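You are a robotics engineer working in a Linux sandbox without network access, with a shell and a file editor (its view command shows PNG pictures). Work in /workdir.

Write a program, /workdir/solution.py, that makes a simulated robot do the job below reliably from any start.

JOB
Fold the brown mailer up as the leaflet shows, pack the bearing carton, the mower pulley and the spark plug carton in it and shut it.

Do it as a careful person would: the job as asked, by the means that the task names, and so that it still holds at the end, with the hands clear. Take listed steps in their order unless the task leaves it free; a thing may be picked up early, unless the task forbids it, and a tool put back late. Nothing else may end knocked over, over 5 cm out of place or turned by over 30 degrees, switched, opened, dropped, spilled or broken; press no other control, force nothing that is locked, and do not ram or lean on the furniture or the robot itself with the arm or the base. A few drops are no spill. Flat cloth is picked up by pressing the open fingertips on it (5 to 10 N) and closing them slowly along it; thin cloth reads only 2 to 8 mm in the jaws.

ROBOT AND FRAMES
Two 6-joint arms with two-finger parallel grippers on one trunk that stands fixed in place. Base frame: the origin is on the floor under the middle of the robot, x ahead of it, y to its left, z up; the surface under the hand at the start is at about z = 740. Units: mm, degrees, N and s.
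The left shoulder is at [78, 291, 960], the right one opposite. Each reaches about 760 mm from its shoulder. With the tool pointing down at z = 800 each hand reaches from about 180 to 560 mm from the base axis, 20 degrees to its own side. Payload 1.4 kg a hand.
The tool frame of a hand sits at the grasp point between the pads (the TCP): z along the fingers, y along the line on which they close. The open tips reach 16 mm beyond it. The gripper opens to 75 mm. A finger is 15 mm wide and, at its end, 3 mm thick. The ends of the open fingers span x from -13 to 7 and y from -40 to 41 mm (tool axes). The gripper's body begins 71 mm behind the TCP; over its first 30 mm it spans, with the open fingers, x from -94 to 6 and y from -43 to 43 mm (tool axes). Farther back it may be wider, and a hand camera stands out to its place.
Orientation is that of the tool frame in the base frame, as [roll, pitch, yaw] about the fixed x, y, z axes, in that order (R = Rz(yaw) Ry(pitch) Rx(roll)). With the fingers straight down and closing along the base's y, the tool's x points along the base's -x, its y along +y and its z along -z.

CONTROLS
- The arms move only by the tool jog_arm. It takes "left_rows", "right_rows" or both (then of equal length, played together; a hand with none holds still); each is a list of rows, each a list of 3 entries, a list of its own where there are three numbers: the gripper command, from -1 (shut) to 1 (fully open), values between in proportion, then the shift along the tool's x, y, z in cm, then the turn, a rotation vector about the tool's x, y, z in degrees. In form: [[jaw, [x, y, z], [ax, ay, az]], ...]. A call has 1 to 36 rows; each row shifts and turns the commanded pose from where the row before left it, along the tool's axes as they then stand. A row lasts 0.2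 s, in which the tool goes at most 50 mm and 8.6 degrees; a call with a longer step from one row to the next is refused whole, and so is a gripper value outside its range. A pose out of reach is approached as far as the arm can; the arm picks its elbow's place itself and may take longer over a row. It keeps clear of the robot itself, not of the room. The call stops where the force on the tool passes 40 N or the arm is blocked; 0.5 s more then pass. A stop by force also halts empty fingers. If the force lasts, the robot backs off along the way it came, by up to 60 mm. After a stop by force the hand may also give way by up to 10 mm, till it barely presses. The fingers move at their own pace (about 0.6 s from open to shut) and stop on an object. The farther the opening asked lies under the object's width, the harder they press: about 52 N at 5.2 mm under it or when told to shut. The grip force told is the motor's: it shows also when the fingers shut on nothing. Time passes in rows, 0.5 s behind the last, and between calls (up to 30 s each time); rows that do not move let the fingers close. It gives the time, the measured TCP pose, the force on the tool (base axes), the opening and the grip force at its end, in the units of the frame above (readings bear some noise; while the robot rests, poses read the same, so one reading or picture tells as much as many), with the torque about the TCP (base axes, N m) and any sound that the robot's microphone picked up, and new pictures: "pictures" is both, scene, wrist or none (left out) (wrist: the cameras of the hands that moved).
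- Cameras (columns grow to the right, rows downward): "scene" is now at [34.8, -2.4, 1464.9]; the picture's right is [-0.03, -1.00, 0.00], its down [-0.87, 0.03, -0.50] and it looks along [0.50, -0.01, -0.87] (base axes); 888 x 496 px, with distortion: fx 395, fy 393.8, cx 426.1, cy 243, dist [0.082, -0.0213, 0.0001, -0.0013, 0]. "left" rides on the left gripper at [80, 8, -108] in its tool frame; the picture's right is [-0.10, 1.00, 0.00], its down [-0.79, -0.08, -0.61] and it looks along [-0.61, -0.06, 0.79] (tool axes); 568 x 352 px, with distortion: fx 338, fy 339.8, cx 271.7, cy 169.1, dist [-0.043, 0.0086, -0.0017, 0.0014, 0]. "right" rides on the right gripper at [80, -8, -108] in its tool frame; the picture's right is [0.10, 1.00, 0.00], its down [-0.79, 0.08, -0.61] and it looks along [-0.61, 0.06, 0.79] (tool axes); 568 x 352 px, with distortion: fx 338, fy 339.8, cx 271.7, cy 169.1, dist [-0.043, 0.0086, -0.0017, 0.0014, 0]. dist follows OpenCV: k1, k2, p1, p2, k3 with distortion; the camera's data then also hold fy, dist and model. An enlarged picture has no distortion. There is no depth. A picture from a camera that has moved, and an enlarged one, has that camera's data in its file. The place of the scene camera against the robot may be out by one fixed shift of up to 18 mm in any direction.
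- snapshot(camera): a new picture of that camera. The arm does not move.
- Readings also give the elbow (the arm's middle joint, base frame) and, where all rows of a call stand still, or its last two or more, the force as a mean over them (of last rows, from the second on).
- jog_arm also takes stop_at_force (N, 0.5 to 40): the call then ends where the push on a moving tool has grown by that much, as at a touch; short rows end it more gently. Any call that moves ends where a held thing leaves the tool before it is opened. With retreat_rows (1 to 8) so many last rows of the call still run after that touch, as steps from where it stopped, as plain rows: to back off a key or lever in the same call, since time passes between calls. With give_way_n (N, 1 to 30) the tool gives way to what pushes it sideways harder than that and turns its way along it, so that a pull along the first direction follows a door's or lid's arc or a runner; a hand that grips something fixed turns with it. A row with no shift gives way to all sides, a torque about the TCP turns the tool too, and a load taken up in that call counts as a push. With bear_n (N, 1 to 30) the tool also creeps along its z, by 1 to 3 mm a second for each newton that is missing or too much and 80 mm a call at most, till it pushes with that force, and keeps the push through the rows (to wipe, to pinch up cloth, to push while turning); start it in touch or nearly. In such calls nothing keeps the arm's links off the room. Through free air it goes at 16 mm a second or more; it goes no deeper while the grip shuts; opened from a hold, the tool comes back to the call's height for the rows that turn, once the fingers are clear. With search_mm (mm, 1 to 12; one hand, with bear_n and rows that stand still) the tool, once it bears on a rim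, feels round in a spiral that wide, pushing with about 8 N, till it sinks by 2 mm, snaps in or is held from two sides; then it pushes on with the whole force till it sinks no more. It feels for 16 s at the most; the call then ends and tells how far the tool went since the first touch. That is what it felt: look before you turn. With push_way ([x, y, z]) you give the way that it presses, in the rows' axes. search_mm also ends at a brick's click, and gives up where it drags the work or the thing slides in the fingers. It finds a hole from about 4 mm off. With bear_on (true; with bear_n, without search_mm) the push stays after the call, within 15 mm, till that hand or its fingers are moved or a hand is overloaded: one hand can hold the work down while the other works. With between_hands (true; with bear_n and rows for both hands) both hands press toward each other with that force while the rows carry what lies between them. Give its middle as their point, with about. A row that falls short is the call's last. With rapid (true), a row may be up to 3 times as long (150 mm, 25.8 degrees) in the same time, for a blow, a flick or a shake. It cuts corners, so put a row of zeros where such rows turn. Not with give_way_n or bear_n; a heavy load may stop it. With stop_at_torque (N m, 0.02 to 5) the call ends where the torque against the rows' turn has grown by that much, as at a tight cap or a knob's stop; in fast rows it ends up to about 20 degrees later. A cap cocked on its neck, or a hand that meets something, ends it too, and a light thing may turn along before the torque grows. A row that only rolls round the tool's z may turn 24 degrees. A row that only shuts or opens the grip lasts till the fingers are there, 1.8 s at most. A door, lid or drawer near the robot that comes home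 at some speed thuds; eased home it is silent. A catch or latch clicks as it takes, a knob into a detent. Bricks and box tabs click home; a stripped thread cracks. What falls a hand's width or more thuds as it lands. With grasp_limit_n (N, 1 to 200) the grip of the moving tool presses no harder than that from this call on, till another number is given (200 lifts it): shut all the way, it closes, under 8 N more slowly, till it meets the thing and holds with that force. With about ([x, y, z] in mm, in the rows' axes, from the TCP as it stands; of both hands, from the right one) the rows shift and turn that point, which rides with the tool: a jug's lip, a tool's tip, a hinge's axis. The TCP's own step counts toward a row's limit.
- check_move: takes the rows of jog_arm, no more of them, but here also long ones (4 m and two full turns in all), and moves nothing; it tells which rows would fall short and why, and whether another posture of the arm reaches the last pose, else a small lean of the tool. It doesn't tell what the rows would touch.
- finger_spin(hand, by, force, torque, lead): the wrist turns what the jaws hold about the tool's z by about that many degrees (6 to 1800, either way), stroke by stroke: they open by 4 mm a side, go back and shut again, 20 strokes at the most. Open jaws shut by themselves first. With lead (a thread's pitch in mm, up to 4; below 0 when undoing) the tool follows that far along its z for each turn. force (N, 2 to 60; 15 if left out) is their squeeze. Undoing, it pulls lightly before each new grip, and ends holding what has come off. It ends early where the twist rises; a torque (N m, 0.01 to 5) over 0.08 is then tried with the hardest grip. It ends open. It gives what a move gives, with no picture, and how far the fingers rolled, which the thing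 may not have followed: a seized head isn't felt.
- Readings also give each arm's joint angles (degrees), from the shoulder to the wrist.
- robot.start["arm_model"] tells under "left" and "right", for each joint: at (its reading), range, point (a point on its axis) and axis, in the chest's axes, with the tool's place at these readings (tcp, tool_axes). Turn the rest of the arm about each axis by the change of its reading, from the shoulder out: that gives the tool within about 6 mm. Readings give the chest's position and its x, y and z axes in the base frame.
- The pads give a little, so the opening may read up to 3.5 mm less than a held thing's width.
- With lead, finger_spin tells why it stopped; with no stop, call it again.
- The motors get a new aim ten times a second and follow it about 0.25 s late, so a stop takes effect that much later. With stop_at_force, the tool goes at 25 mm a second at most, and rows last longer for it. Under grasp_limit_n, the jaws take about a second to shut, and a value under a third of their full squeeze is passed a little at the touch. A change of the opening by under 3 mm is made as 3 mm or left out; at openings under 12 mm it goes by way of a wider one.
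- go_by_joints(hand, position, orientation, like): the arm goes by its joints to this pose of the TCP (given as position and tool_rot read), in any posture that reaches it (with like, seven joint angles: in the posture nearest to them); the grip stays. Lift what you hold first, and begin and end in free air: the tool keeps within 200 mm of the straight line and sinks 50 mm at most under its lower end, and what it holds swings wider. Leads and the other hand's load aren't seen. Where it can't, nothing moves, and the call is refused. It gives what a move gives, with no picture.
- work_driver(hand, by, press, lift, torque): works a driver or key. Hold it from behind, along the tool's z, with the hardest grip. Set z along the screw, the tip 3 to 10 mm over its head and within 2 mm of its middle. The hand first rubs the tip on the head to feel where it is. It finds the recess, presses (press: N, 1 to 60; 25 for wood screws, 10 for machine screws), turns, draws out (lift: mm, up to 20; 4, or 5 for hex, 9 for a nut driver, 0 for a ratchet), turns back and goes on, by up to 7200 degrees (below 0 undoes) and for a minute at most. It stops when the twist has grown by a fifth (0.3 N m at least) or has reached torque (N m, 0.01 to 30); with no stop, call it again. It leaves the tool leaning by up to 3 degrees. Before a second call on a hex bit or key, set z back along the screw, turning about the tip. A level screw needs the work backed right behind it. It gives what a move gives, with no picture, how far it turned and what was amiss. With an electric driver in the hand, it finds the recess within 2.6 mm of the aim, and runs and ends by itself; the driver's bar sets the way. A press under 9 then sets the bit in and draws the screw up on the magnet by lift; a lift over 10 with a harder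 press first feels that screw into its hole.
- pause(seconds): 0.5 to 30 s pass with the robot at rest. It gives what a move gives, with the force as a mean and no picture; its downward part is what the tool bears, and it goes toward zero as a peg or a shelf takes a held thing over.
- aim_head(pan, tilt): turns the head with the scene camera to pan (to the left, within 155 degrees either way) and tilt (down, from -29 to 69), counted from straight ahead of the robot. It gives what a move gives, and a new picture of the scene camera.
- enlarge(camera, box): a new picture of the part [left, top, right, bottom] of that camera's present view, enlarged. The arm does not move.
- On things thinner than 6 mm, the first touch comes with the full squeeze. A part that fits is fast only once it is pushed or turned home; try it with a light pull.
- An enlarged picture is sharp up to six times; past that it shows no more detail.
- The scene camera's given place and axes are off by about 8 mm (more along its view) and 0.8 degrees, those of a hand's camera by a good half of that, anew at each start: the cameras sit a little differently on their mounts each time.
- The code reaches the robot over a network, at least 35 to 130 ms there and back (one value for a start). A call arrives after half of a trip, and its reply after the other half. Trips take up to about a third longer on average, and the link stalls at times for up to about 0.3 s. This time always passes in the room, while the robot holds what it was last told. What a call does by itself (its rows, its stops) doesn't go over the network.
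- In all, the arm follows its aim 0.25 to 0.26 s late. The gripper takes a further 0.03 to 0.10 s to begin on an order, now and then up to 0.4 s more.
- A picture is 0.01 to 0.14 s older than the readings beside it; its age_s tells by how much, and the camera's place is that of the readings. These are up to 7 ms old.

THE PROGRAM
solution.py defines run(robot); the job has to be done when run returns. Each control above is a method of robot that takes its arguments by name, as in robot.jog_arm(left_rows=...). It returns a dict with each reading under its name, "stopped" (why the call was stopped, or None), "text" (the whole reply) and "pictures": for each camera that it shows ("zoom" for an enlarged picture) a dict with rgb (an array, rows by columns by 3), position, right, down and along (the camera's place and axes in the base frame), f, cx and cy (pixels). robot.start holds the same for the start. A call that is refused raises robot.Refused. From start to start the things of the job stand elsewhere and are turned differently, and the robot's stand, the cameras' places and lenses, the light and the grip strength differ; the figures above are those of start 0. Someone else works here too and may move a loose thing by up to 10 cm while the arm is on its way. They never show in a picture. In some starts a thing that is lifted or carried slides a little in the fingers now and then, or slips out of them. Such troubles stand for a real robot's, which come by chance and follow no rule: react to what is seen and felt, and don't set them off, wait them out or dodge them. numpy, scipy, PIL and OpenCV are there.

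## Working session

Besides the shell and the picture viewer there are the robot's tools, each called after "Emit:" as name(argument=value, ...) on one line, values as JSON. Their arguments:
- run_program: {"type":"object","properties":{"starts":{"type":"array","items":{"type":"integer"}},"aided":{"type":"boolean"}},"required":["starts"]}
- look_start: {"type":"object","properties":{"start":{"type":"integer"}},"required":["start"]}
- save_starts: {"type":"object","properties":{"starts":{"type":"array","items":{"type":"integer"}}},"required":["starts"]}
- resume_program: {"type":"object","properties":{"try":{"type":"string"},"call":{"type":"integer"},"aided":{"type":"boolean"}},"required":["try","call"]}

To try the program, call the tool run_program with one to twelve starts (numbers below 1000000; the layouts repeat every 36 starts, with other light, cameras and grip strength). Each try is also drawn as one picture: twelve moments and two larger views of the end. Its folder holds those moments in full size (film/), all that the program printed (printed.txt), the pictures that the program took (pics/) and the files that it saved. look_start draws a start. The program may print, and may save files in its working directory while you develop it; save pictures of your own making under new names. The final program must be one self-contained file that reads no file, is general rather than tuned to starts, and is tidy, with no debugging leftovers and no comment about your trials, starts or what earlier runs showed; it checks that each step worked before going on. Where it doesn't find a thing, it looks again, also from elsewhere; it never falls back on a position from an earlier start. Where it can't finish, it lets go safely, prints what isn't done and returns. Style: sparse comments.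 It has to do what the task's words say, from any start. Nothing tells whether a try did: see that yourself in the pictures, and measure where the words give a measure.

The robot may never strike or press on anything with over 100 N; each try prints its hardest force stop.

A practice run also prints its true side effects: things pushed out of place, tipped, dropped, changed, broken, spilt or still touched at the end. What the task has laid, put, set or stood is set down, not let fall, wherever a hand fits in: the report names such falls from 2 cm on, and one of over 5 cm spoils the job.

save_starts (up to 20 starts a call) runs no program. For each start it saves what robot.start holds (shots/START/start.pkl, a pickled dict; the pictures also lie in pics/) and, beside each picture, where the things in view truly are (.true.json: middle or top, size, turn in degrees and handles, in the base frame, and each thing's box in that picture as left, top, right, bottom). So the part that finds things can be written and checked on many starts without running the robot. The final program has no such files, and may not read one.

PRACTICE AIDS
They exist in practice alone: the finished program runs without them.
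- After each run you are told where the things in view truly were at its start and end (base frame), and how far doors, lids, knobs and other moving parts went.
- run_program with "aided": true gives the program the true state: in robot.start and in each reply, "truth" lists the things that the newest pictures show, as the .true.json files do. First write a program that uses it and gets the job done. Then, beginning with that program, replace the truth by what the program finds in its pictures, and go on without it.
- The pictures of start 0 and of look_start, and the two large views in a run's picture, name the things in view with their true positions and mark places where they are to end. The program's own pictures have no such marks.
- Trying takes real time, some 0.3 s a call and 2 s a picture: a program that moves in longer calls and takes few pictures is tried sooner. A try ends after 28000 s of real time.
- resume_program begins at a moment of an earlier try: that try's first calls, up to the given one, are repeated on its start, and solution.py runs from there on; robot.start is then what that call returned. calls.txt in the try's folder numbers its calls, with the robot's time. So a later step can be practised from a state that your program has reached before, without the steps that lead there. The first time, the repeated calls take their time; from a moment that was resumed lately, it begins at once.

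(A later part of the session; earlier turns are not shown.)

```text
truly, at the end (base frame, mm): brown mailer middle [416.0, 5.0, 741.0], turned -76.0 degrees; bearing carton middle [412.0, 49.0, 751.0], turned 13.0 degrees; brown mailer left wall top middle [392.0, 107.0, 809.0], turned to 86.4 degrees (shut 90.0, open 0.0); brown mailer left outer wall middle [391.0, 111.0, 775.0], turned to 89.6 degrees (shut 90.0, open 0.0); brown mailer left inner wall middle [393.0, 104.0, 776.0], turned to 92.9 degrees (shut 90.0, open 0.0); brown mailer left front ear middle [356.0, 99.0, 774.0], turned to 89.6 degrees (shut 90.0, open 0.0); brown mailer left lid wing middle [395.0, 94.0, 782.0], turned to 103.2 degrees (shut 90.0, open 0.0); brown mailer right wall top middle [441.0, -97.0, 808.0], turned to 90.4 degrees (shut 90.0, open 0.0); brown mailer right front ear middle [405.0, -106.0, 774.0], turned to 89.6 degrees (shut 90.0, open 0.0); brown mailer right outer wall middle [442.0, -100.0, 775.0], turned to 89.6 degrees (shut 90.0, open 0.0); brown mailer right inner wall middle [440.0, -94.0, 775.0], turned to 89.0 degrees (shut 90.0, open 0.0); brown mailer right lid wing middle [437.0, -84.0, 782.0], turned to 103.1 degrees (shut 90.0, open 0.0); brown mailer lid middle [416.0, 5.0, 806.0], turned to 90.9 degrees (shut 90.0, open 0.0); brown mailer front wall middle [351.0, -11.0, 775.0], turned to 89.2 degrees (shut 90.0, open 0.0); brown mailer tuck flap middle [354.0, -10.0, 774.0], turned to 88.7 degrees (shut 90.0, open 0.0); brown mailer back wall middle [480.0, 20.0, 775.0], turned to 91.1 degrees (shut 90.0, open 0.0)
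truly, parts that move: brown mailer right outer wall turns from 90 (shut) to 0 (open) degrees: 0 at the start, -1.3 to 90.4 on the way, 89.6 at the end; brown mailer right front ear turns from 90 (shut) to 0 (open) degrees: -0 at the start, -33.8 to 149.9 on the way, 89.6 at the end; brown mailer right wall top turns from 90 (shut) to 0 (open) degrees: 0 at the start, -0.1 to 99.4 on the way, 90.4 at the end; brown mailer right inner wall turns from 90 (shut) to 0 (open) degrees: 0 at the start, 0 to 109.3 on the way, 89 at the end; brown mailer right back ear turns from 90 (shut) to 0 (open) degrees: 0 at the start, -31.1 to 144.6 on the way, 89.6 at the end; brown mailer front wall turns from 90 (shut) to 0 (open) degrees: 0 at the start, -3.7 to 150.4 on the way, 89.2 at the end; brown mailer back wall turns from 90 (shut) to 0 (open) degrees: -0 at the start, -1.1 to 150.4 on the way, 91.1 at the end; brown mailer right lid wing turns from 90 (shut) to 0 (open) degrees: 0 at the start, -1.8 to 172 on the way, 103.1 at the end
DONE

start 77: the program ran to its end; ended at 1098 s after 719 calls; force stops 7, the hardest at 61 N; side effects: spares box is still touched; spares box lid is still touched; spares box flap is still touched; spares box left dust is still touched; picture: runs/080_start77/film.png
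truly, at the start (base frame, mm): brown mailer middle [304.0, -58.0, 741.0], turned -114.0 degrees; bearing carton middle [290.0, 401.0, 748.0], turned 100.0 degrees; brown mailer inside top [308.0, -60.0, 743.0], turned -114.0 degrees; mower pulley middle [356.0, -369.0, 748.0], turned -23.0 degrees; spark plug carton middle [357.0, 273.0, 749.0], turned -131.0 degrees; brown mailer left inner wall middle [392.0, 138.0, 741.0], turned to 0.0 degrees (shut 90.0, open 0.0); brown mailer left wall top middle [377.0, 105.0, 741.0], turned to 0.0 degrees (shut 90.0, open 0.0); brown mailer left outer wall middle [362.0, 71.0, 741.0], turned to 0.0 degrees (shut 90.0, open 0.0); brown mailer left front ear middle [269.0, 105.0, 741.0], turned to -0.0 degrees (shut 90.0, open 0.0); brown mailer front wall middle [213.0, -18.0, 741.0], turned to 0.0 degrees (shut 90.0, open 0.0); brown mailer right outer wall middle [246.0, -188.0, 741.0], turned to 0.0 degrees (shut 90.0, open 0.0); brown mailer left back ear middle [449.0, 25.0, 741.0], turned to 0.0 degrees (shut 90.0, open 0.0); brown mailer right wall top middle [231.0, -222.0, 741.0], turned to 0.0 degrees (shut 90.0, open 0.0); brown mailer back wall middle [396.0, -99.0, 741.0], turned to -0.0 degrees (shut 90.0, open 0.0); brown mailer right back ear middle [339.0, -222.0, 741.0], turned to 0.0 degrees (shut 90.0, open 0.0); brown mailer right inner wall middle [217.0, -255.0, 741.0], turned to 0.0 degrees (shut 90.0, open 0.0)
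truly, at the end (base frame, mm): brown mailer middle [212.0, 259.0, 833.0], turned -50.0 degrees; bearing carton middle [190.0, 231.0, 850.0], turned -52.0 degrees; brown mailer inside top [215.0, 261.0, 834.0], turned -50.0 degrees; mower pulley middle [223.0, 190.0, 786.0], turned 78.0 degrees; spark plug carton middle [218.0, 221.0, 816.0], turned -132.0 degrees; brown mailer lid middle [357.0, 282.0, 894.0], turned to -34.2 degrees (shut 90.0, open 0.0); brown mailer left lid wing middle [314.0, 308.0, 984.0], turned to 83.9 degrees (shut 90.0, open 0.0); brown mailer tuck flap middle [435.0, 273.0, 941.0], turned to 34.1 degrees (shut 90.0, open 0.0); brown mailer back wall middle [277.0, 293.0, 846.0], turned to 88.9 degrees (shut 90.0, open 0.0); brown mailer left wall top middle [212.0, 278.0, 956.0], turned to 94.6 degrees (shut 90.0, open 0.0); brown mailer right lid wing middle [392.0, 217.0, 835.0], turned to 102.2 degrees (shut 90.0, open 0.0); brown mailer left inner wall middle [192.0, 292.0, 933.0], turned to 84.8 degrees (shut 90.0, open 0.0); brown mailer left outer wall middle [189.0, 295.0, 938.0], turned to 89.6 degrees (shut 90.0, open 0.0); brown mailer right wall top middle [297.0, 177.0, 793.0], turned to 87.5 degrees (shut 90.0, open 0.0); brown mailer front wall middle [190.0, 193.0, 862.0], turned to 89.5 degrees (shut 90.0, open 0.0); brown mailer right inner wall middle [275.0, 194.0, 775.0], turned to 92.9 degrees (shut 90.0, open 0.0)
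truly, parts that move: brown mailer left inner wall turns from 90 (shut) to 0 (open) degrees: 0 at the start, 0 to 110 on the way, 84.8 at the end; brown mailer left wall top turns from 90 (shut) to 0 (open) degrees: 0 at the start, -0.1 to 99.7 on the way, 94.6 at the end; brown mailer left outer wall turns from 90 (shut) to 0 (open) degrees: 0 at the start, -2.1 to 90.4 on the way, 89.6 at the end; brown mailer left front ear turns from 90 (shut) to 0 (open) degrees: -0 at the start, -32.6 to 149.3 on the way, 89.6 at the end; brown mailer front wall turns from 90 (shut) to 0 (open) degrees: 0 at the start, -2.9 to 150.7 on the way, 89.5 at the end; brown mailer right outer wall turns from 90 (shut) to 0 (open) degrees: 0 at the start, -2.9 to 90.4 on the way, 89.6 at the end; brown mailer left back ear turns from 90 (shut) to 0 (open) degrees: 0 at the start, -33.7 to 144.2 on the way, 89.6 at the end; brown mailer right wall top turns from 90 (shut) to 0 (open) degrees: 0 at the start, -0.1 to 98.5 on the way, 87.5 at the end
FAILED in shutting the lid something holds the lid ajar

start 80: the program ran to its end; ended at 1050 s after 697 calls; force stops 0; side effects: none; picture: runs/080_start80/film.png
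truly, at the start (base frame, mm): brown mailer middle [392.0, 139.0, 741.0], turned -142.0 degrees; bearing carton middle [384.0, 350.0, 748.0], turned -32.0 degrees; brown mailer inside top [395.0, 136.0, 743.0], turned -142.0 degrees; mower pulley middle [324.0, -265.0, 748.0], turned 59.0 degrees; spark plug carton middle [574.0, 395.0, 749.0], turned -29.0 degrees; brown mailer right wall top middle [252.0, 28.0, 741.0], turned to 0.0 degrees (shut 90.0, open 0.0); brown mailer right outer wall middle [281.0, 51.0, 741.0], turned to 0.0 degrees (shut 90.0, open 0.0); brown mailer right inner wall middle [224.0, 5.0, 741.0], turned to 0.0 degrees (shut 90.0, open 0.0); brown mailer right back ear middle [348.0, -22.0, 741.0], turned to 0.0 degrees (shut 90.0, open 0.0); brown mailer front wall middle [330.0, 217.0, 741.0], turned to 0.0 degrees (shut 90.0, open 0.0); brown mailer right front ear middle [225.0, 133.0, 741.0], turned to -0.0 degrees (shut 90.0, open 0.0); brown mailer left front ear middle [437.0, 300.0, 741.0], turned to -0.0 degrees (shut 90.0, open 0.0); brown mailer right lid wing middle [421.0, -93.0, 741.0], turned to 0.0 degrees (shut 90.0, open 0.0); brown mailer back wall middle [455.0, 60.0, 741.0], turned to -0.0 degrees (shut 90.0, open 0.0); brown mailer left outer wall middle [504.0, 227.0, 741.0], turned to 0.0 degrees (shut 90.0, open 0.0); brown mailer left wall top middle [533.0, 250.0, 741.0], turned to 0.0 degrees (shut 90.0, open 0.0)
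truly, at the end (base frame, mm): brown mailer middle [399.0, -7.0, 741.0], turned -76.0 degrees; bearing carton middle [395.0, 37.0, 751.0], turned -76.0 degrees; brown mailer left wall top middle [374.0, 95.0, 808.0], turned to 93.6 degrees (shut 90.0, open 0.0); brown mailer right wall top middle [425.0, -109.0, 809.0], turned to 89.4 degrees (shut 90.0, open 0.0); brown mailer right front ear middle [390.0, -118.0, 774.0], turned to 89.6 degrees (shut 90.0, open 0.0); brown mailer left outer wall middle [373.0, 98.0, 775.0], turned to 89.6 degrees (shut 90.0, open 0.0); brown mailer right outer wall middle [426.0, -112.0, 775.0], turned to 89.6 degrees (shut 90.0, open 0.0); brown mailer left inner wall middle [375.0, 91.0, 775.0], turned to 85.8 degrees (shut 90.0, open 0.0); brown mailer right inner wall middle [424.0, -106.0, 776.0], turned to 90.0 degrees (shut 90.0, open 0.0); brown mailer left front ear middle [338.0, 86.0, 774.0], turned to 89.6 degrees (shut 90.0, open 0.0); brown mailer right lid wing middle [422.0, -96.0, 782.0], turned to 103.1 degrees (shut 90.0, open 0.0); brown mailer left lid wing middle [377.0, 81.0, 782.0], turned to 103.2 degrees (shut 90.0, open 0.0); brown mailer front wall middle [335.0, -24.0, 775.0], turned to 89.2 degrees (shut 90.0, open 0.0); brown mailer tuck flap middle [337.0, -23.0, 774.0], turned to 88.7 degrees (shut 90.0, open 0.0); brown mailer lid middle [400.0, -7.0, 806.0], turned to 90.9 degrees (shut 90.0, open 0.0); brown mailer back wall middle [463.0, 9.0, 775.0], turned to 91.1 degrees (shut 90.0, open 0.0)
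truly, parts that move: brown mailer right wall top turns from 90 (shut) to 0 (open) degrees: 0 at the start, -0.1 to 99.3 on the way, 89.4 at the end; brown mailer right outer wall turns from 90 (shut) to 0 (open) degrees: 0 at the start, -0.8 to 90.4 on the way, 89.6 at the end; brown mailer right inner wall turns from 90 (shut) to 0 (open) degrees: 0 at the start, 0 to 109.3 on the way, 90 at the end; brown mailer right back ear turns from 90 (shut) to 0 (open) degrees: 0 at the start, -32.2 to 147.4 on the way, 89.6 at the end; brown mailer front wall turns from 90 (shut) to 0 (open) degrees: 0 at the start, -3.3 to 150.6 on the way, 89.2 at the end; brown mailer right front ear turns from 90 (shut) to 0 (open) degrees: -0 at the start, -34 to 151.1 on the way, 89.6 at the end; brown mailer left front ear turns from 90 (shut) to 0 (open) degrees: -0 at the start, -33 to 150.5 on the way, 89.6 at the end; brown mailer right lid wing turns from 90 (shut) to 0 (open) degrees: 0 at the start, -4.1 to 172 on the way, 103.1 at the end
DONE

start 83: the program ran to its end; ended at 1010 s after 675 calls; force stops 0; side effects: none; picture: runs/080_start83/film.png
truly, at the start (base frame, mm): brown mailer middle [361.0, -31.0, 741.0], turned -75.0 degrees; bearing carton middle [323.0, 301.0, 748.0], turned 91.0 degrees; brown mailer inside top [365.0, -30.0, 743.0], turned -75.0 degrees; mower pulley middle [471.0, -490.0, 748.0], turned 11.0 degrees; spark plug carton middle [646.0, 334.0, 749.0], turned -9.0 degrees; brown mailer left wall top middle [314.0, 141.0, 741.0], turned to 0.0 degrees (shut 90.0, open 0.0); brown mailer left inner wall middle [304.0, 176.0, 741.0], turned to 0.0 degrees (shut 90.0, open 0.0); brown mailer left outer wall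 middle [323.0, 106.0, 741.0], turned to 0.0 degrees (shut 90.0, open 0.0); brown mailer left back ear middle [421.0, 125.0, 741.0], turned to 0.0 degrees (shut 90.0, open 0.0); brown mailer right front ear middle [302.0, -187.0, 741.0], turned to -0.0 degrees (shut 90.0, open 0.0); brown mailer front wall middle [265.0, -58.0, 741.0], turned to 0.0 degrees (shut 90.0, open 0.0); brown mailer right outer wall middle [399.0, -168.0, 741.0], turned to 0.0 degrees (shut 90.0, open 0.0); brown mailer left front ear middle [230.0, 73.0, 741.0], turned to -0.0 degrees (shut 90.0, open 0.0); brown mailer left lid wing middle [521.0, 140.0, 741.0], turned to 0.0 degrees (shut 90.0, open 0.0); brown mailer right wall top middle [409.0, -204.0, 741.0], turned to 0.0 degrees (shut 90.0, open 0.0); brown mailer back wall middle [458.0, -5.0, 741.0], turned to -0.0 degrees (shut 90.0, open 0.0)
truly, at the end (base frame, mm): brown mailer middle [408.0, 0.0, 741.0], turned -83.0 degrees; bearing carton middle [408.0, 42.0, 751.0], turned 7.0 degrees; brown mailer left wall top middle [396.0, 104.0, 808.0], turned to 90.7 degrees (shut 90.0, open 0.0); brown mailer right wall top middle [420.0, -105.0, 809.0], turned to 87.8 degrees (shut 90.0, open 0.0); brown mailer right front ear middle [383.0, -109.0, 774.0], turned to 89.6 degrees (shut 90.0, open 0.0); brown mailer left outer wall middle [395.0, 108.0, 775.0], turned to 89.6 degrees (shut 90.0, open 0.0); brown mailer left front ear middle [359.0, 100.0, 774.0], turned to 89.6 degrees (shut 90.0, open 0.0); brown mailer left inner wall middle [396.0, 101.0, 775.0], turned to 88.7 degrees (shut 90.0, open 0.0); brown mailer right outer wall middle [420.0, -108.0, 775.0], turned to 89.6 degrees (shut 90.0, open 0.0); brown mailer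 left lid wing middle [397.0, 91.0, 782.0], turned to 103.2 degrees (shut 90.0, open 0.0); brown mailer right inner wall middle [419.0, -101.0, 776.0], turned to 91.6 degrees (shut 90.0, open 0.0); brown mailer right lid wing middle [418.0, -91.0, 782.0], turned to 102.8 degrees (shut 90.0, open 0.0); brown mailer lid middle [408.0, 0.0, 806.0], turned to 90.9 degrees (shut 90.0, open 0.0); brown mailer front wall middle [341.0, -8.0, 775.0], turned to 89.2 degrees (shut 90.0, open 0.0); brown mailer tuck flap middle [344.0, -7.0, 774.0], turned to 88.7 degrees (shut 90.0, open 0.0); brown mailer back wall middle [473.0, 7.0, 775.0], turned to 91.1 degrees (shut 90.0, open 0.0)
truly, parts that move: brown mailer left wall top turns from 90 (shut) to 0 (open) degrees: 0 at the start, -0.1 to 99.7 on the way, 90.7 at the end; brown mailer left inner wall turns from 90 (shut) to 0 (open) degrees: 0 at the start, 0 to 110.2 on the way, 88.7 at the end; brown mailer left outer wall turns from 90 (shut) to 0 (open) degrees: 0 at the start, -2.8 to 90.4 on the way, 89.6 at the end; brown mailer left back ear turns from 90 (shut) to 0 (open) degrees: 0 at the start, -32.7 to 147.2 on the way, 89.6 at the end; brown mailer right front ear turns from 90 (shut) to 0 (open) degrees: -0 at the start, -34.1 to 151.1 on the way, 89.6 at the end; brown mailer front wall turns from 90 (shut) to 0 (open) degrees: 0 at the start, -3.6 to 150.6 on the way, 89.2 at the end; brown mailer right outer wall turns from 90 (shut) to 0 (open) degrees: 0 at the start, -1.6 to 90.4 on the way, 89.6 at the end; brown mailer left front ear turns from 90 (shut) to 0 (open) degrees: -0 at the start, -32.8 to 151.1 on the way, 89.6 at the end
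DONE

start 84: the program ran to its end; ended at 1103 s after 725 calls; force stops 0; side effects: none; picture: runs/080_start84/film.png
truly, at the start (base frame, mm): brown mailer middle [451.0, -38.0, 741.0], turned -122.0 degrees; bearing carton middle [418.0, 362.0, 748.0], turned -17.0 degrees; brown mailer inside top [454.0, -40.0, 743.0], turned -122.0 degrees; mower pulley middle [528.0, -384.0, 748.0], turned -104.0 degrees; spark plug carton middle [711.0, 186.0, 749.0], turned 78.0 degrees; brown mailer front wall middle [366.0, 15.0, 741.0], turned to 0.0 degrees (shut 90.0, open 0.0); brown mailer left front ear middle [438.0, 129.0, 741.0], turned to -0.0 degrees (shut 90.0, open 0.0); brown mailer right front ear middle [296.0, -101.0, 741.0], turned to -0.0 degrees (shut 90.0, open 0.0); brown mailer right outer wall middle [376.0, -159.0, 741.0], turned to 0.0 degrees (shut 90.0, open 0.0); brown mailer right wall top middle [357.0, -190.0, 741.0], turned to 0.0 degrees (shut 90.0, open 0.0); brown mailer right inner wall middle [338.0, -221.0, 741.0], turned to 0.0 degrees (shut 90.0, open 0.0); brown mailer left outer wall middle [526.0, 83.0, 741.0], turned to 0.0 degrees (shut 90.0, open 0.0); brown mailer left wall top middle [545.0, 114.0, 741.0], turned to 0.0 degrees (shut 90.0, open 0.0); brown mailer left inner wall middle [564.0, 145.0, 741.0], turned to 0.0 degrees (shut 90.0, open 0.0); brown mailer right back ear middle [464.0, -205.0, 741.0], turned to 0.0 degrees (shut 90.0, open 0.0); brown mailer back wall middle [536.0, -91.0, 741.0], turned to -0.0 degrees (shut 90.0, open 0.0)
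truly, at the end (base frame, mm): brown mailer middle [388.0, -5.0, 741.0], turned -93.0 degrees; bearing carton middle [392.0, 39.0, 751.0], turned -93.0 degrees; brown mailer left wall top middle [393.0, 100.0, 809.0], turned to 86.2 degrees (shut 90.0, open 0.0); brown mailer right wall top middle [383.0, -110.0, 809.0], turned to 89.8 degrees (shut 90.0, open 0.0); brown mailer left front ear middle [356.0, 101.0, 774.0], turned to 89.6 degrees (shut 90.0, open 0.0); brown mailer left outer wall middle [393.0, 103.0, 775.0], turned to 89.6 degrees (shut 90.0, open 0.0); brown mailer left inner wall middle [393.0, 96.0, 776.0], turned to 93.2 degrees (shut 90.0, open 0.0); brown mailer right outer wall middle [382.0, -114.0, 775.0], turned to 89.6 degrees (shut 90.0, open 0.0); brown mailer right front ear middle [346.0, -109.0, 774.0], turned to 89.6 degrees (shut 90.0, open 0.0); brown mailer left lid wing middle [392.0, 86.0, 782.0], turned to 103.2 degrees (shut 90.0, open 0.0); brown mailer right inner wall middle [383.0, -107.0, 776.0], turned to 89.6 degrees (shut 90.0, open 0.0); brown mailer right lid wing middle [383.0, -97.0, 782.0], turned to 102.8 degrees (shut 90.0, open 0.0); brown mailer lid middle [388.0, -5.0, 806.0], turned to 90.9 degrees (shut 90.0, open 0.0); brown mailer front wall middle [321.0, -2.0, 775.0], turned to 89.2 degrees (shut 90.0, open 0.0); brown mailer tuck flap middle [324.0, -2.0, 774.0], turned to 88.7 degrees (shut 90.0, open 0.0); brown mailer back wall middle [453.0, -9.0, 775.0], turned to 91.1 degrees (shut 90.0, open 0.0)
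truly, parts that move: brown mailer front wall turns from 90 (shut) to 0 (open) degrees: 0 at the start, -0.6 to 150.7 on the way, 89.2 at the end; brown mailer left front ear turns from 90 (shut) to 0 (open) degrees: -0 at the start, -32.8 to 150.3 on the way, 89.6 at the end; brown mailer right front ear turns from 90 (shut) to 0 (open) degrees: -0 at the start, -35.1 to 150.7 on the way, 89.6 at the end; brown mailer right outer wall turns from 90 (shut) to 0 (open) degrees: 0 at the start, -2.8 to 90.4 on the way, 89.6 at the end; brown mailer right wall top turns from 90 (shut) to 0 (open) degrees: 0 at the start, -0.1 to 99.4 on the way, 89.8 at the end; brown mailer right inner wall turns from 90 (shut) to 0 (open) degrees: 0 at the start, 0 to 109 on the way, 89.6 at the end; brown mailer left outer wall turns from 90 (shut) to 0 (open) degrees: 0 at the start, -4.7 to 90.4 on the way, 89.6 at the end; brown mailer left wall top turns from 90 (shut) to 0 (open) degrees: 0 at the start, -0.5 to 99.8 on the way, 86.2 at the end
DONE

start 85: the program ran to its end; ended at 1030 s after 707 calls; force stops 0; side effects: none; picture: runs/080_start85/film.png
truly, at the start (base frame, mm): brown mailer middle [477.0, -64.0, 741.0], turned 1.0 degrees; bearing carton middle [383.0, 391.0, 748.0], turned 54.0 degrees; brown mailer inside top [477.0, -60.0, 743.0], turned 1.0 degrees; mower pulley middle [388.0, -251.0, 748.0], turned -158.0 degrees; spark plug carton middle [560.0, 352.0, 749.0], turned 3.0 degrees; brown mailer left lid wing middle [351.0, 133.0, 741.0], turned to 0.0 degrees (shut 90.0, open 0.0); brown mailer left back ear middle [340.0, 32.0, 741.0], turned to 0.0 degrees (shut 90.0, open 0.0); brown mailer lid middle [473.0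, 134.0, 741.0], turned to 0.0 degrees (shut 90.0, open 0.0); brown mailer tuck flap middle [471.0, 229.0, 741.0], turned to -0.0 degrees (shut 90.0, open 0.0); brown mailer back wall middle [475.0, 36.0, 741.0], turned to -0.0 degrees (shut 90.0, open 0.0); brown mailer left wall top middle [298.0, -67.0, 741.0], turned to 0.0 degrees (shut 90.0, open 0.0); brown mailer left outer wall middle [335.0, -67.0, 741.0], turned to 0.0 degrees (shut 90.0, open 0.0); brown mailer left inner wall middle [262.0, -68.0, 741.0], turned to 0.0 degrees (shut 90.0, open 0.0); brown mailer left front ear middle [344.0, -165.0, 741.0], turned to -0.0 degrees (shut 90.0, open 0.0); brown mailer right lid wing middle [595.0, 138.0, 741.0], turned to 0.0 degrees (shut 90.0, open 0.0); brown mailer right back ear middle [610.0, 37.0, 741.0], turned to 0.0 degrees (shut 90.0, open 0.0)
truly, at the end (base frame, mm): brown mailer middle [394.0, 5.0, 741.0], turned -84.0 degrees; bearing carton middle [395.0, 50.0, 751.0], turned 7.0 degrees; brown mailer left wall top middle [382.0, 110.0, 809.0], turned to 86.0 degrees (shut 90.0, open 0.0); brown mailer right wall top middle [406.0, -99.0, 809.0], turned to 90.3 degrees (shut 90.0, open 0.0); brown mailer left outer wall middle [382.0, 113.0, 775.0], turned to 89.6 degrees (shut 90.0, open 0.0); brown mailer left front ear middle [346.0, 106.0, 774.0], turned to 89.6 degrees (shut 90.0, open 0.0); brown mailer left inner wall middle [383.0, 106.0, 776.0], turned to 93.4 degrees (shut 90.0, open 0.0); brown mailer right front ear middle [369.0, -103.0, 774.0], turned to 89.6 degrees (shut 90.0, open 0.0); brown mailer left lid wing middle [384.0, 96.0, 782.0], turned to 103.2 degrees (shut 90.0, open 0.0); brown mailer right outer wall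 middle [406.0, -103.0, 775.0], turned to 89.6 degrees (shut 90.0, open 0.0); brown mailer right inner wall middle [405.0, -96.0, 775.0], turned to 89.1 degrees (shut 90.0, open 0.0); brown mailer right lid wing middle [404.0, -86.0, 782.0], turned to 102.8 degrees (shut 90.0, open 0.0); brown mailer lid middle [394.0, 5.0, 806.0], turned to 90.9 degrees (shut 90.0, open 0.0); brown mailer front wall middle [328.0, -2.0, 775.0], turned to 89.2 degrees (shut 90.0, open 0.0); brown mailer tuck flap middle [331.0, -2.0, 774.0], turned to 88.7 degrees (shut 90.0, open 0.0); brown mailer back wall middle [459.0, 13.0, 775.0], turned to 91.1 degrees (shut 90.0, open 0.0)
truly, parts that move: brown mailer left lid wing turns from 90 (shut) to 0 (open) degrees: 0 at the start, -17.1 to 172 on the way, 103.2 at the end; brown mailer left back ear turns from 90 (shut) to 0 (open) degrees: 0 at the start, -32.7 to 145.9 on the way, 89.6 at the end; brown mailer lid turns from 90 (shut) to 0 (open) degrees: 0 at the start, -5 to 90.9 on the way, 90.9 at the end; brown mailer tuck flap turns from 90 (shut) to 0 (open) degrees: -0 at the start, -0.5 to 114.8 on the way, 88.7 at the end; brown mailer back wall turns from 90 (shut) to 0 (open) degrees: -0 at the start, -1.6 to 127.9 on the way, 91.1 at the end; brown mailer left wall top turns from 90 (shut) to 0 (open) degrees: 0 at the start, -0.1 to 99.6 on the way, 86 at the end; brown mailer left outer wall turns from 90 (shut) to 0 (open) degrees: 0 at the start, -0.4 to 90.4 on the way, 89.6 at the end; brown mailer left inner wall turns from 90 (shut) to 0 (open) degrees: 0 at the start, 0 to 107.5 on the way, 93.4 at the end
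DONE

start 90: the program ran to its end; ended at 1089 s after 699 calls; force stops 1, the hardest at 45 N; side effects: spares box flap is still touched; spares box right side is still touched; picture: runs/080_start90/film.png
truly, at the start (base frame, mm): brown mailer middle [395.0, 31.0, 741.0], turned -106.0 degrees; bearing carton middle [647.0, 210.0, 748.0], turned -154.0 degrees; brown mailer inside top [399.0, 30.0, 743.0], turned -106.0 degrees; mower pulley middle [505.0, -436.0, 748.0], turned 0.0 degrees; spark plug carton middle [398.0, 374.0, 749.0], turned 93.0 degrees; brown mailer right front ear middle [264.0, -73.0, 741.0], turned to -0.0 degrees (shut 90.0, open 0.0); brown mailer right outer wall middle [357.0, -106.0, 741.0], turned to 0.0 degrees (shut 90.0, open 0.0); brown mailer right wall top middle [347.0, -142.0, 741.0], turned to 0.0 degrees (shut 90.0, open 0.0); brown mailer front wall middle [299.0, 57.0, 741.0], turned to 0.0 degrees (shut 90.0, open 0.0); brown mailer right inner wall middle [338.0, -177.0, 741.0], turned to 0.0 degrees (shut 90.0, open 0.0); brown mailer left front ear middle [336.0, 187.0, 741.0], turned to -0.0 degrees (shut 90.0, open 0.0); brown mailer left outer wall middle [433.0, 168.0, 741.0], turned to 0.0 degrees (shut 90.0, open 0.0); brown mailer right back ear middle [454.0, -126.0, 741.0], turned to 0.0 degrees (shut 90.0, open 0.0); brown mailer left wall top middle [443.0, 203.0, 741.0], turned to 0.0 degrees (shut 90.0, open 0.0); brown mailer back wall middle [492.0, 4.0, 741.0], turned to -0.0 degrees (shut 90.0, open 0.0); brown mailer left inner wall middle [453.0, 238.0, 741.0], turned to 0.0 degrees (shut 90.0, open 0.0)
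truly, at the end (base frame, mm): brown mailer middle [273.0, -307.0, 772.0], turned 173.0 degrees; bearing carton middle [345.0, -307.0, 761.0], turned -7.0 degrees; brown mailer inside top [273.0, -311.0, 773.0], turned 173.0 degrees; mower pulley middle [267.0, -289.0, 784.0], turned -4.0 degrees; spark plug carton middle [307.0, -294.0, 773.0], turned -97.0 degrees; brown mailer tuck flap middle [328.0, -292.0, 952.0], turned to -51.4 degrees (shut 90.0, open 0.0); brown mailer lid middle [301.0, -332.0, 880.0], turned to 47.4 degrees (shut 90.0, open 0.0); brown mailer right lid wing middle [212.0, -303.0, 889.0], turned to 102.6 degrees (shut 90.0, open 0.0); brown mailer left lid wing middle [386.0, -325.0, 838.0], turned to 102.7 degrees (shut 90.0, open 0.0); brown mailer right wall top middle [191.0, -296.0, 865.0], turned to 92.6 degrees (shut 90.0, open 0.0); brown mailer front wall middle [291.0, -242.0, 804.0], turned to 89.6 degrees (shut 90.0, open 0.0); brown mailer left wall top middle [391.0, -322.0, 807.0], turned to 89.9 degrees (shut 90.0, open 0.0); brown mailer right inner wall middle [186.0, -295.0, 832.0], turned to 86.8 degrees (shut 90.0, open 0.0); brown mailer right front ear middle [186.0, -258.0, 832.0], turned to 89.6 degrees (shut 90.0, open 0.0); brown mailer right outer wall middle [179.0, -294.0, 834.0], turned to 89.6 degrees (shut 90.0, open 0.0); brown mailer back wall middle [273.0, -375.0, 804.0], turned to 88.3 degrees (shut 90.0, open 0.0)
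truly, parts that move: brown mailer right front ear turns from 90 (shut) to 0 (open) degrees: -0 at the start, -34.3 to 150.7 on the way, 89.6 at the end; brown mailer right outer wall turns from 90 (shut) to 0 (open) degrees: 0 at the start, -1.7 to 90.4 on the way, 89.6 at the end; brown mailer right wall top turns from 90 (shut) to 0 (open) degrees: 0 at the start, -0.1 to 99.5 on the way, 92.6 at the end; brown mailer front wall turns from 90 (shut) to 0 (open) degrees: 0 at the start, -3.4 to 150.6 on the way, 89.6 at the end; brown mailer right inner wall turns from 90 (shut) to 0 (open) degrees: 0 at the start, 0 to 109.6 on the way, 86.8 at the end; brown mailer left front ear turns from 90 (shut) to 0 (open) degrees: -0 at the start, -32 to 150.6 on the way, 89.6 at the end; brown mailer left outer wall turns from 90 (shut) to 0 (open) degrees: 0 at the start, -1.5 to 90.4 on the way, 89.6 at the end; brown mailer right back ear turns from 90 (shut) to 0 (open) degrees: 0 at the start, -31.3 to 147.8 on the way, 89.6 at the end
FAILED in shutting the lid the mailer was lost from sight
```

```bash
cd /workdir; cp -r src src_080; for s in 77 90; do echo "=== $s"; sed -n '/== the flap/,$p' runs/080_start$s/log.txt | cut -c1-190 | head -34; done
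```

```text
=== 77
== the flap #655 983s (-2,-8,0,0/0) lid=1 tuck=52
  saw 368,-6,-98 e1,0,0 0.79 lid=-1/1 tuck=55/52
  saw 368,-6,-98 e1,0,0 0.79 lid=-1/1
wings #663 993s (3,-8,1,5/0) L[-123,66,136 e-1,2,6 w2] R[122,65,129 e0,1,0 w2] lw=-9
turned #665 999s (-3,-8,4,9/2) L[-101,30,121 e-8,-9,-9 w2] R[86,40,133 e-8,1,4 w2] lw=90 rw=105
== the wings #670 1016s (0,-10,0,8/0) lw=49 rw=62
  saw 357,-7,-90 e1,-1,0 0.78 lid=-3/-1 lw=50/49 rw=61/62
beside #675 1023s (-1,1,0,0/0) L[-158,68,143 e1,0,-1 w58] R[159,68,144 e0,-1,-1 w58]
 >> stopped in row 30 (right hand): the held thing left the tool
squeezed #679 1037s (-39,10,6,-3/3) L[-64,63,152 e-2,-4,17 w38] R[59,62,135 e-3,-5,1 w8] lw=69 lid=5 rw=163 tuck=41
free #684 1051s (-26,10,19,-3/16) L[-62,5,143 e4,-13,36 w39] li=84 lt=96 lid=23 rw=103
  saw 368,-4,-93 e24,1,0 0.49 lid=37/23 tuck=55/42
  saw 367,15,-93 e5,0,0 0.72 lid=34/23 tuck=55/42
ridge #692 1060s (6,5,38,-6/35) L[-37,-41,142 e5,-12,38 w39] R[22,-59,209 e5,-4,41 w74] tuck=44
 >> stopped in row 2 (left hand): the force on the tool passed its limit at 40 N (the readings are from after the stop)
bent #694 1061s (8,6,42,-7/38) L[-36,-42,151 e-4,-8,4 w38] R[26,-64,219 e-2,1,-14 w75]
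 >> stopped in row 3 (right hand): the force on the tool passed its limit at 61 N (the readings are from after the stop)
lowered #696 1062s (5,15,41,-5/37) L[-37,-36,148 e-4,-8,4 w39] R[34,-60,215 e-2,1,-14 w75]
 >> stopped in row 3 (right hand): the force on the tool passed its limit at 48 N (the readings are from after the stop)
in #698 1064s (5,17,45,-7/40) L[-38,-37,150 e-4,-8,4 w38] R[36,-69,210 e-2,1,-14 w75]
  saw 367,15,-93 e-3,-19,6 0.30 lid=69/22
on #705 1074s (4,17,45,-6/40) L[-37,-36,151 e-4,-7,5 w38] R[37,65,86 e-23,61,31 w0]
out #707 1078s (-87,-11,43,1/37) L[-119,-63,162 e5,-25,6 w38] R[53,21,61 e-7,18,7 w0]
held #709 1080s (-87,-11,43,1/37) R[63,2,35 e-3,5,-4 w0]
  saw 367,15,-93 e87,9,-1 0.30 lid=88/22
 >> the right forearm leant on something, up to 6 N | stopped in row 27 (left hand): the force on the tool passed its limit at 50 N (t
 >> stopped in row 15 (left hand): the force on the tool passed its limit at 45 N (the readings are from after the stop)
pressed #713 1089s (-13,-114,53,28/29) L[-60,24,163 e0,0,0 w38] R[71,4,34 e3,-13,-3 w0] lw=96 lid=-50 rw=136 tuck=29
 >> stopped in row 17 (left hand): the force on the tool passed its limit at 44 N (the readings are from after the stop)
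pressed #715 1094s (-8,-113,52,28/29) L[-58,24,161 e0,0,0 w38] R[81,5,32 e3,-13,-3 w0] rw=132
FAILED something holds the lid ajar
end #718 1098s (-233,-174,92,42/52) lw=84 lid=-34 rw=102 tuck=34
final {'ri': 93, 'rbe': 90, 'rt': 88, 'rw': 102, 'ro': 90, 'li': 85, 'lfe': 90, 'lid': -34, 'back': 89, 'lt': 95, 'tuck': 34, 'rfe': 90, 'lo': 90, 'lbe': 90, 'lw': 84, 'front': 90}
  items spark 33,-20,76 bearing 7,-35,110 mower 60,-36,46
=== 90
== the flap #635 968s (0,2,0,1/0) lid=0 tuck=53
  saw 382,11,-93 e0,-2,-1 0.77 lid=1/0 tuck=54/53
  saw 382,11,-93 e0,-2,-1 0.77 lid=1/0
wings #643 978s (0,2,1,2/0) L[-124,71,130 e-2,2,0 w2] R[122,70,128 e0,1,-2 w2] lw=-3
turned #645 984s (-4,7,1,3/0) L[-100,43,128 e-6,-1,-2 w2] R[89,45,132 e-4,2,1 w2] lw=97 rw=99
== the wings #650 1000s (-2,7,0,2/0) lw=54 rw=56
  saw 387,12,-92 e0,-2,-1 0.75 lid=-0/0 lw=55/54 rw=55/56
beside #655 1008s (0,2,0,1/0) L[-155,67,145 e1,0,0 w58] R[157,69,144 e1,2,0 w58]
squeezed #658 1017s (-15,-4,2,0/1) L[-59,64,143 e3,-3,8 w9] R[60,63,139 e-2,-5,4 w5] lw=172 rw=172 tuck=30
free #663 1030s (-12,-4,0,2/0) L[-59,18,126 e6,-4,17 w9] lid=32 rw=103
  saw 383,24,-91 e1,-1,-1 0.55 lid=37/32 tuck=54/28
ridge #669 1038s (0,4,1,2/0) L[-46,12,113 e4,1,10 w9] R[17,-53,171 e-1,0,1 w74] lid=46
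bent #671 1043s (1,5,2,4/1) L[-46,5,110 e-13,48,10 w9] R[22,-20,116 e9,-45,-27 w75] tuck=40
lowered #673 1045s (-1,11,1,5/0) L[-46,-1,89 e-12,54,14 w9] R[16,-14,97 e9,-41,-26 w75] lid=65 tuck=-11
in #675 1048s (-1,10,0,5/0) L[-46,2,91 e4,3,6 w9] R[25,-59,136 e0,1,-2 w74] tuck=0
 >> stopped in row 14 (right hand): the force on the tool passed its limit at 45 N (the readings are from after the stop)
  saw 366,27,-99 e-40,3,-2 0.32 lid=66/62
 >> stopped in row 12 (right hand): the arm was blocked
 >> stopped in row 18 (right hand): the arm was blocked
on #680 1059s (43,-53,2,-11/1) L[-4,-37,110 e-3,0,4 w9] R[54,-77,176 e0,0,0 w14] lid=55 tuck=-88
out #682 1063s (66,-64,26,-37/14) L[-94,-29,107 e-3,-4,-2 w17] R[35,-71,181 e-19,6,5 w2] lw=103 lid=62 tuck=-102
held #684 1070s (61,-62,60,-75/33) R[16,-28,147 e-55,-27,109 w2] lid=83 tuck=-126
  saw 366,27,-99 e-75,-44,76 0.30 lid=88/83
pressed #690 1080s (58,-61,60,-77/34) L[-62,-59,37 e0,3,0 w0] R[15,-26,145 e-56,-26,107 w2]
  saw 366,27,-99 e-39,-351,89 0.30 lid=90/47
  saw 366,27,-99 e-39,-351,89 0.30 lid=90/47
  saw 366,27,-99 e-39,-351,89 0.30 lid=90/47
FAILED the mailer was lost from sight
end #698 1088s (352,-32,31,-89/16) lid=47 tuck=-51
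final {'li': 90, 'lfe': 90, 'ri': 87, 'lt': 90, 'rt': 93, 'lo': 90, 'ro': 90, 'rbe': 90, 'rfe': 90, 'lbe': 90, 'front': 90, 'rw': 103, 'back': 88, 'lw': 103, 'lid': 47, 'tuck': -51}
  items spark -32,-17,33 bearing -71,-9,21 mower 8,-17,44
```

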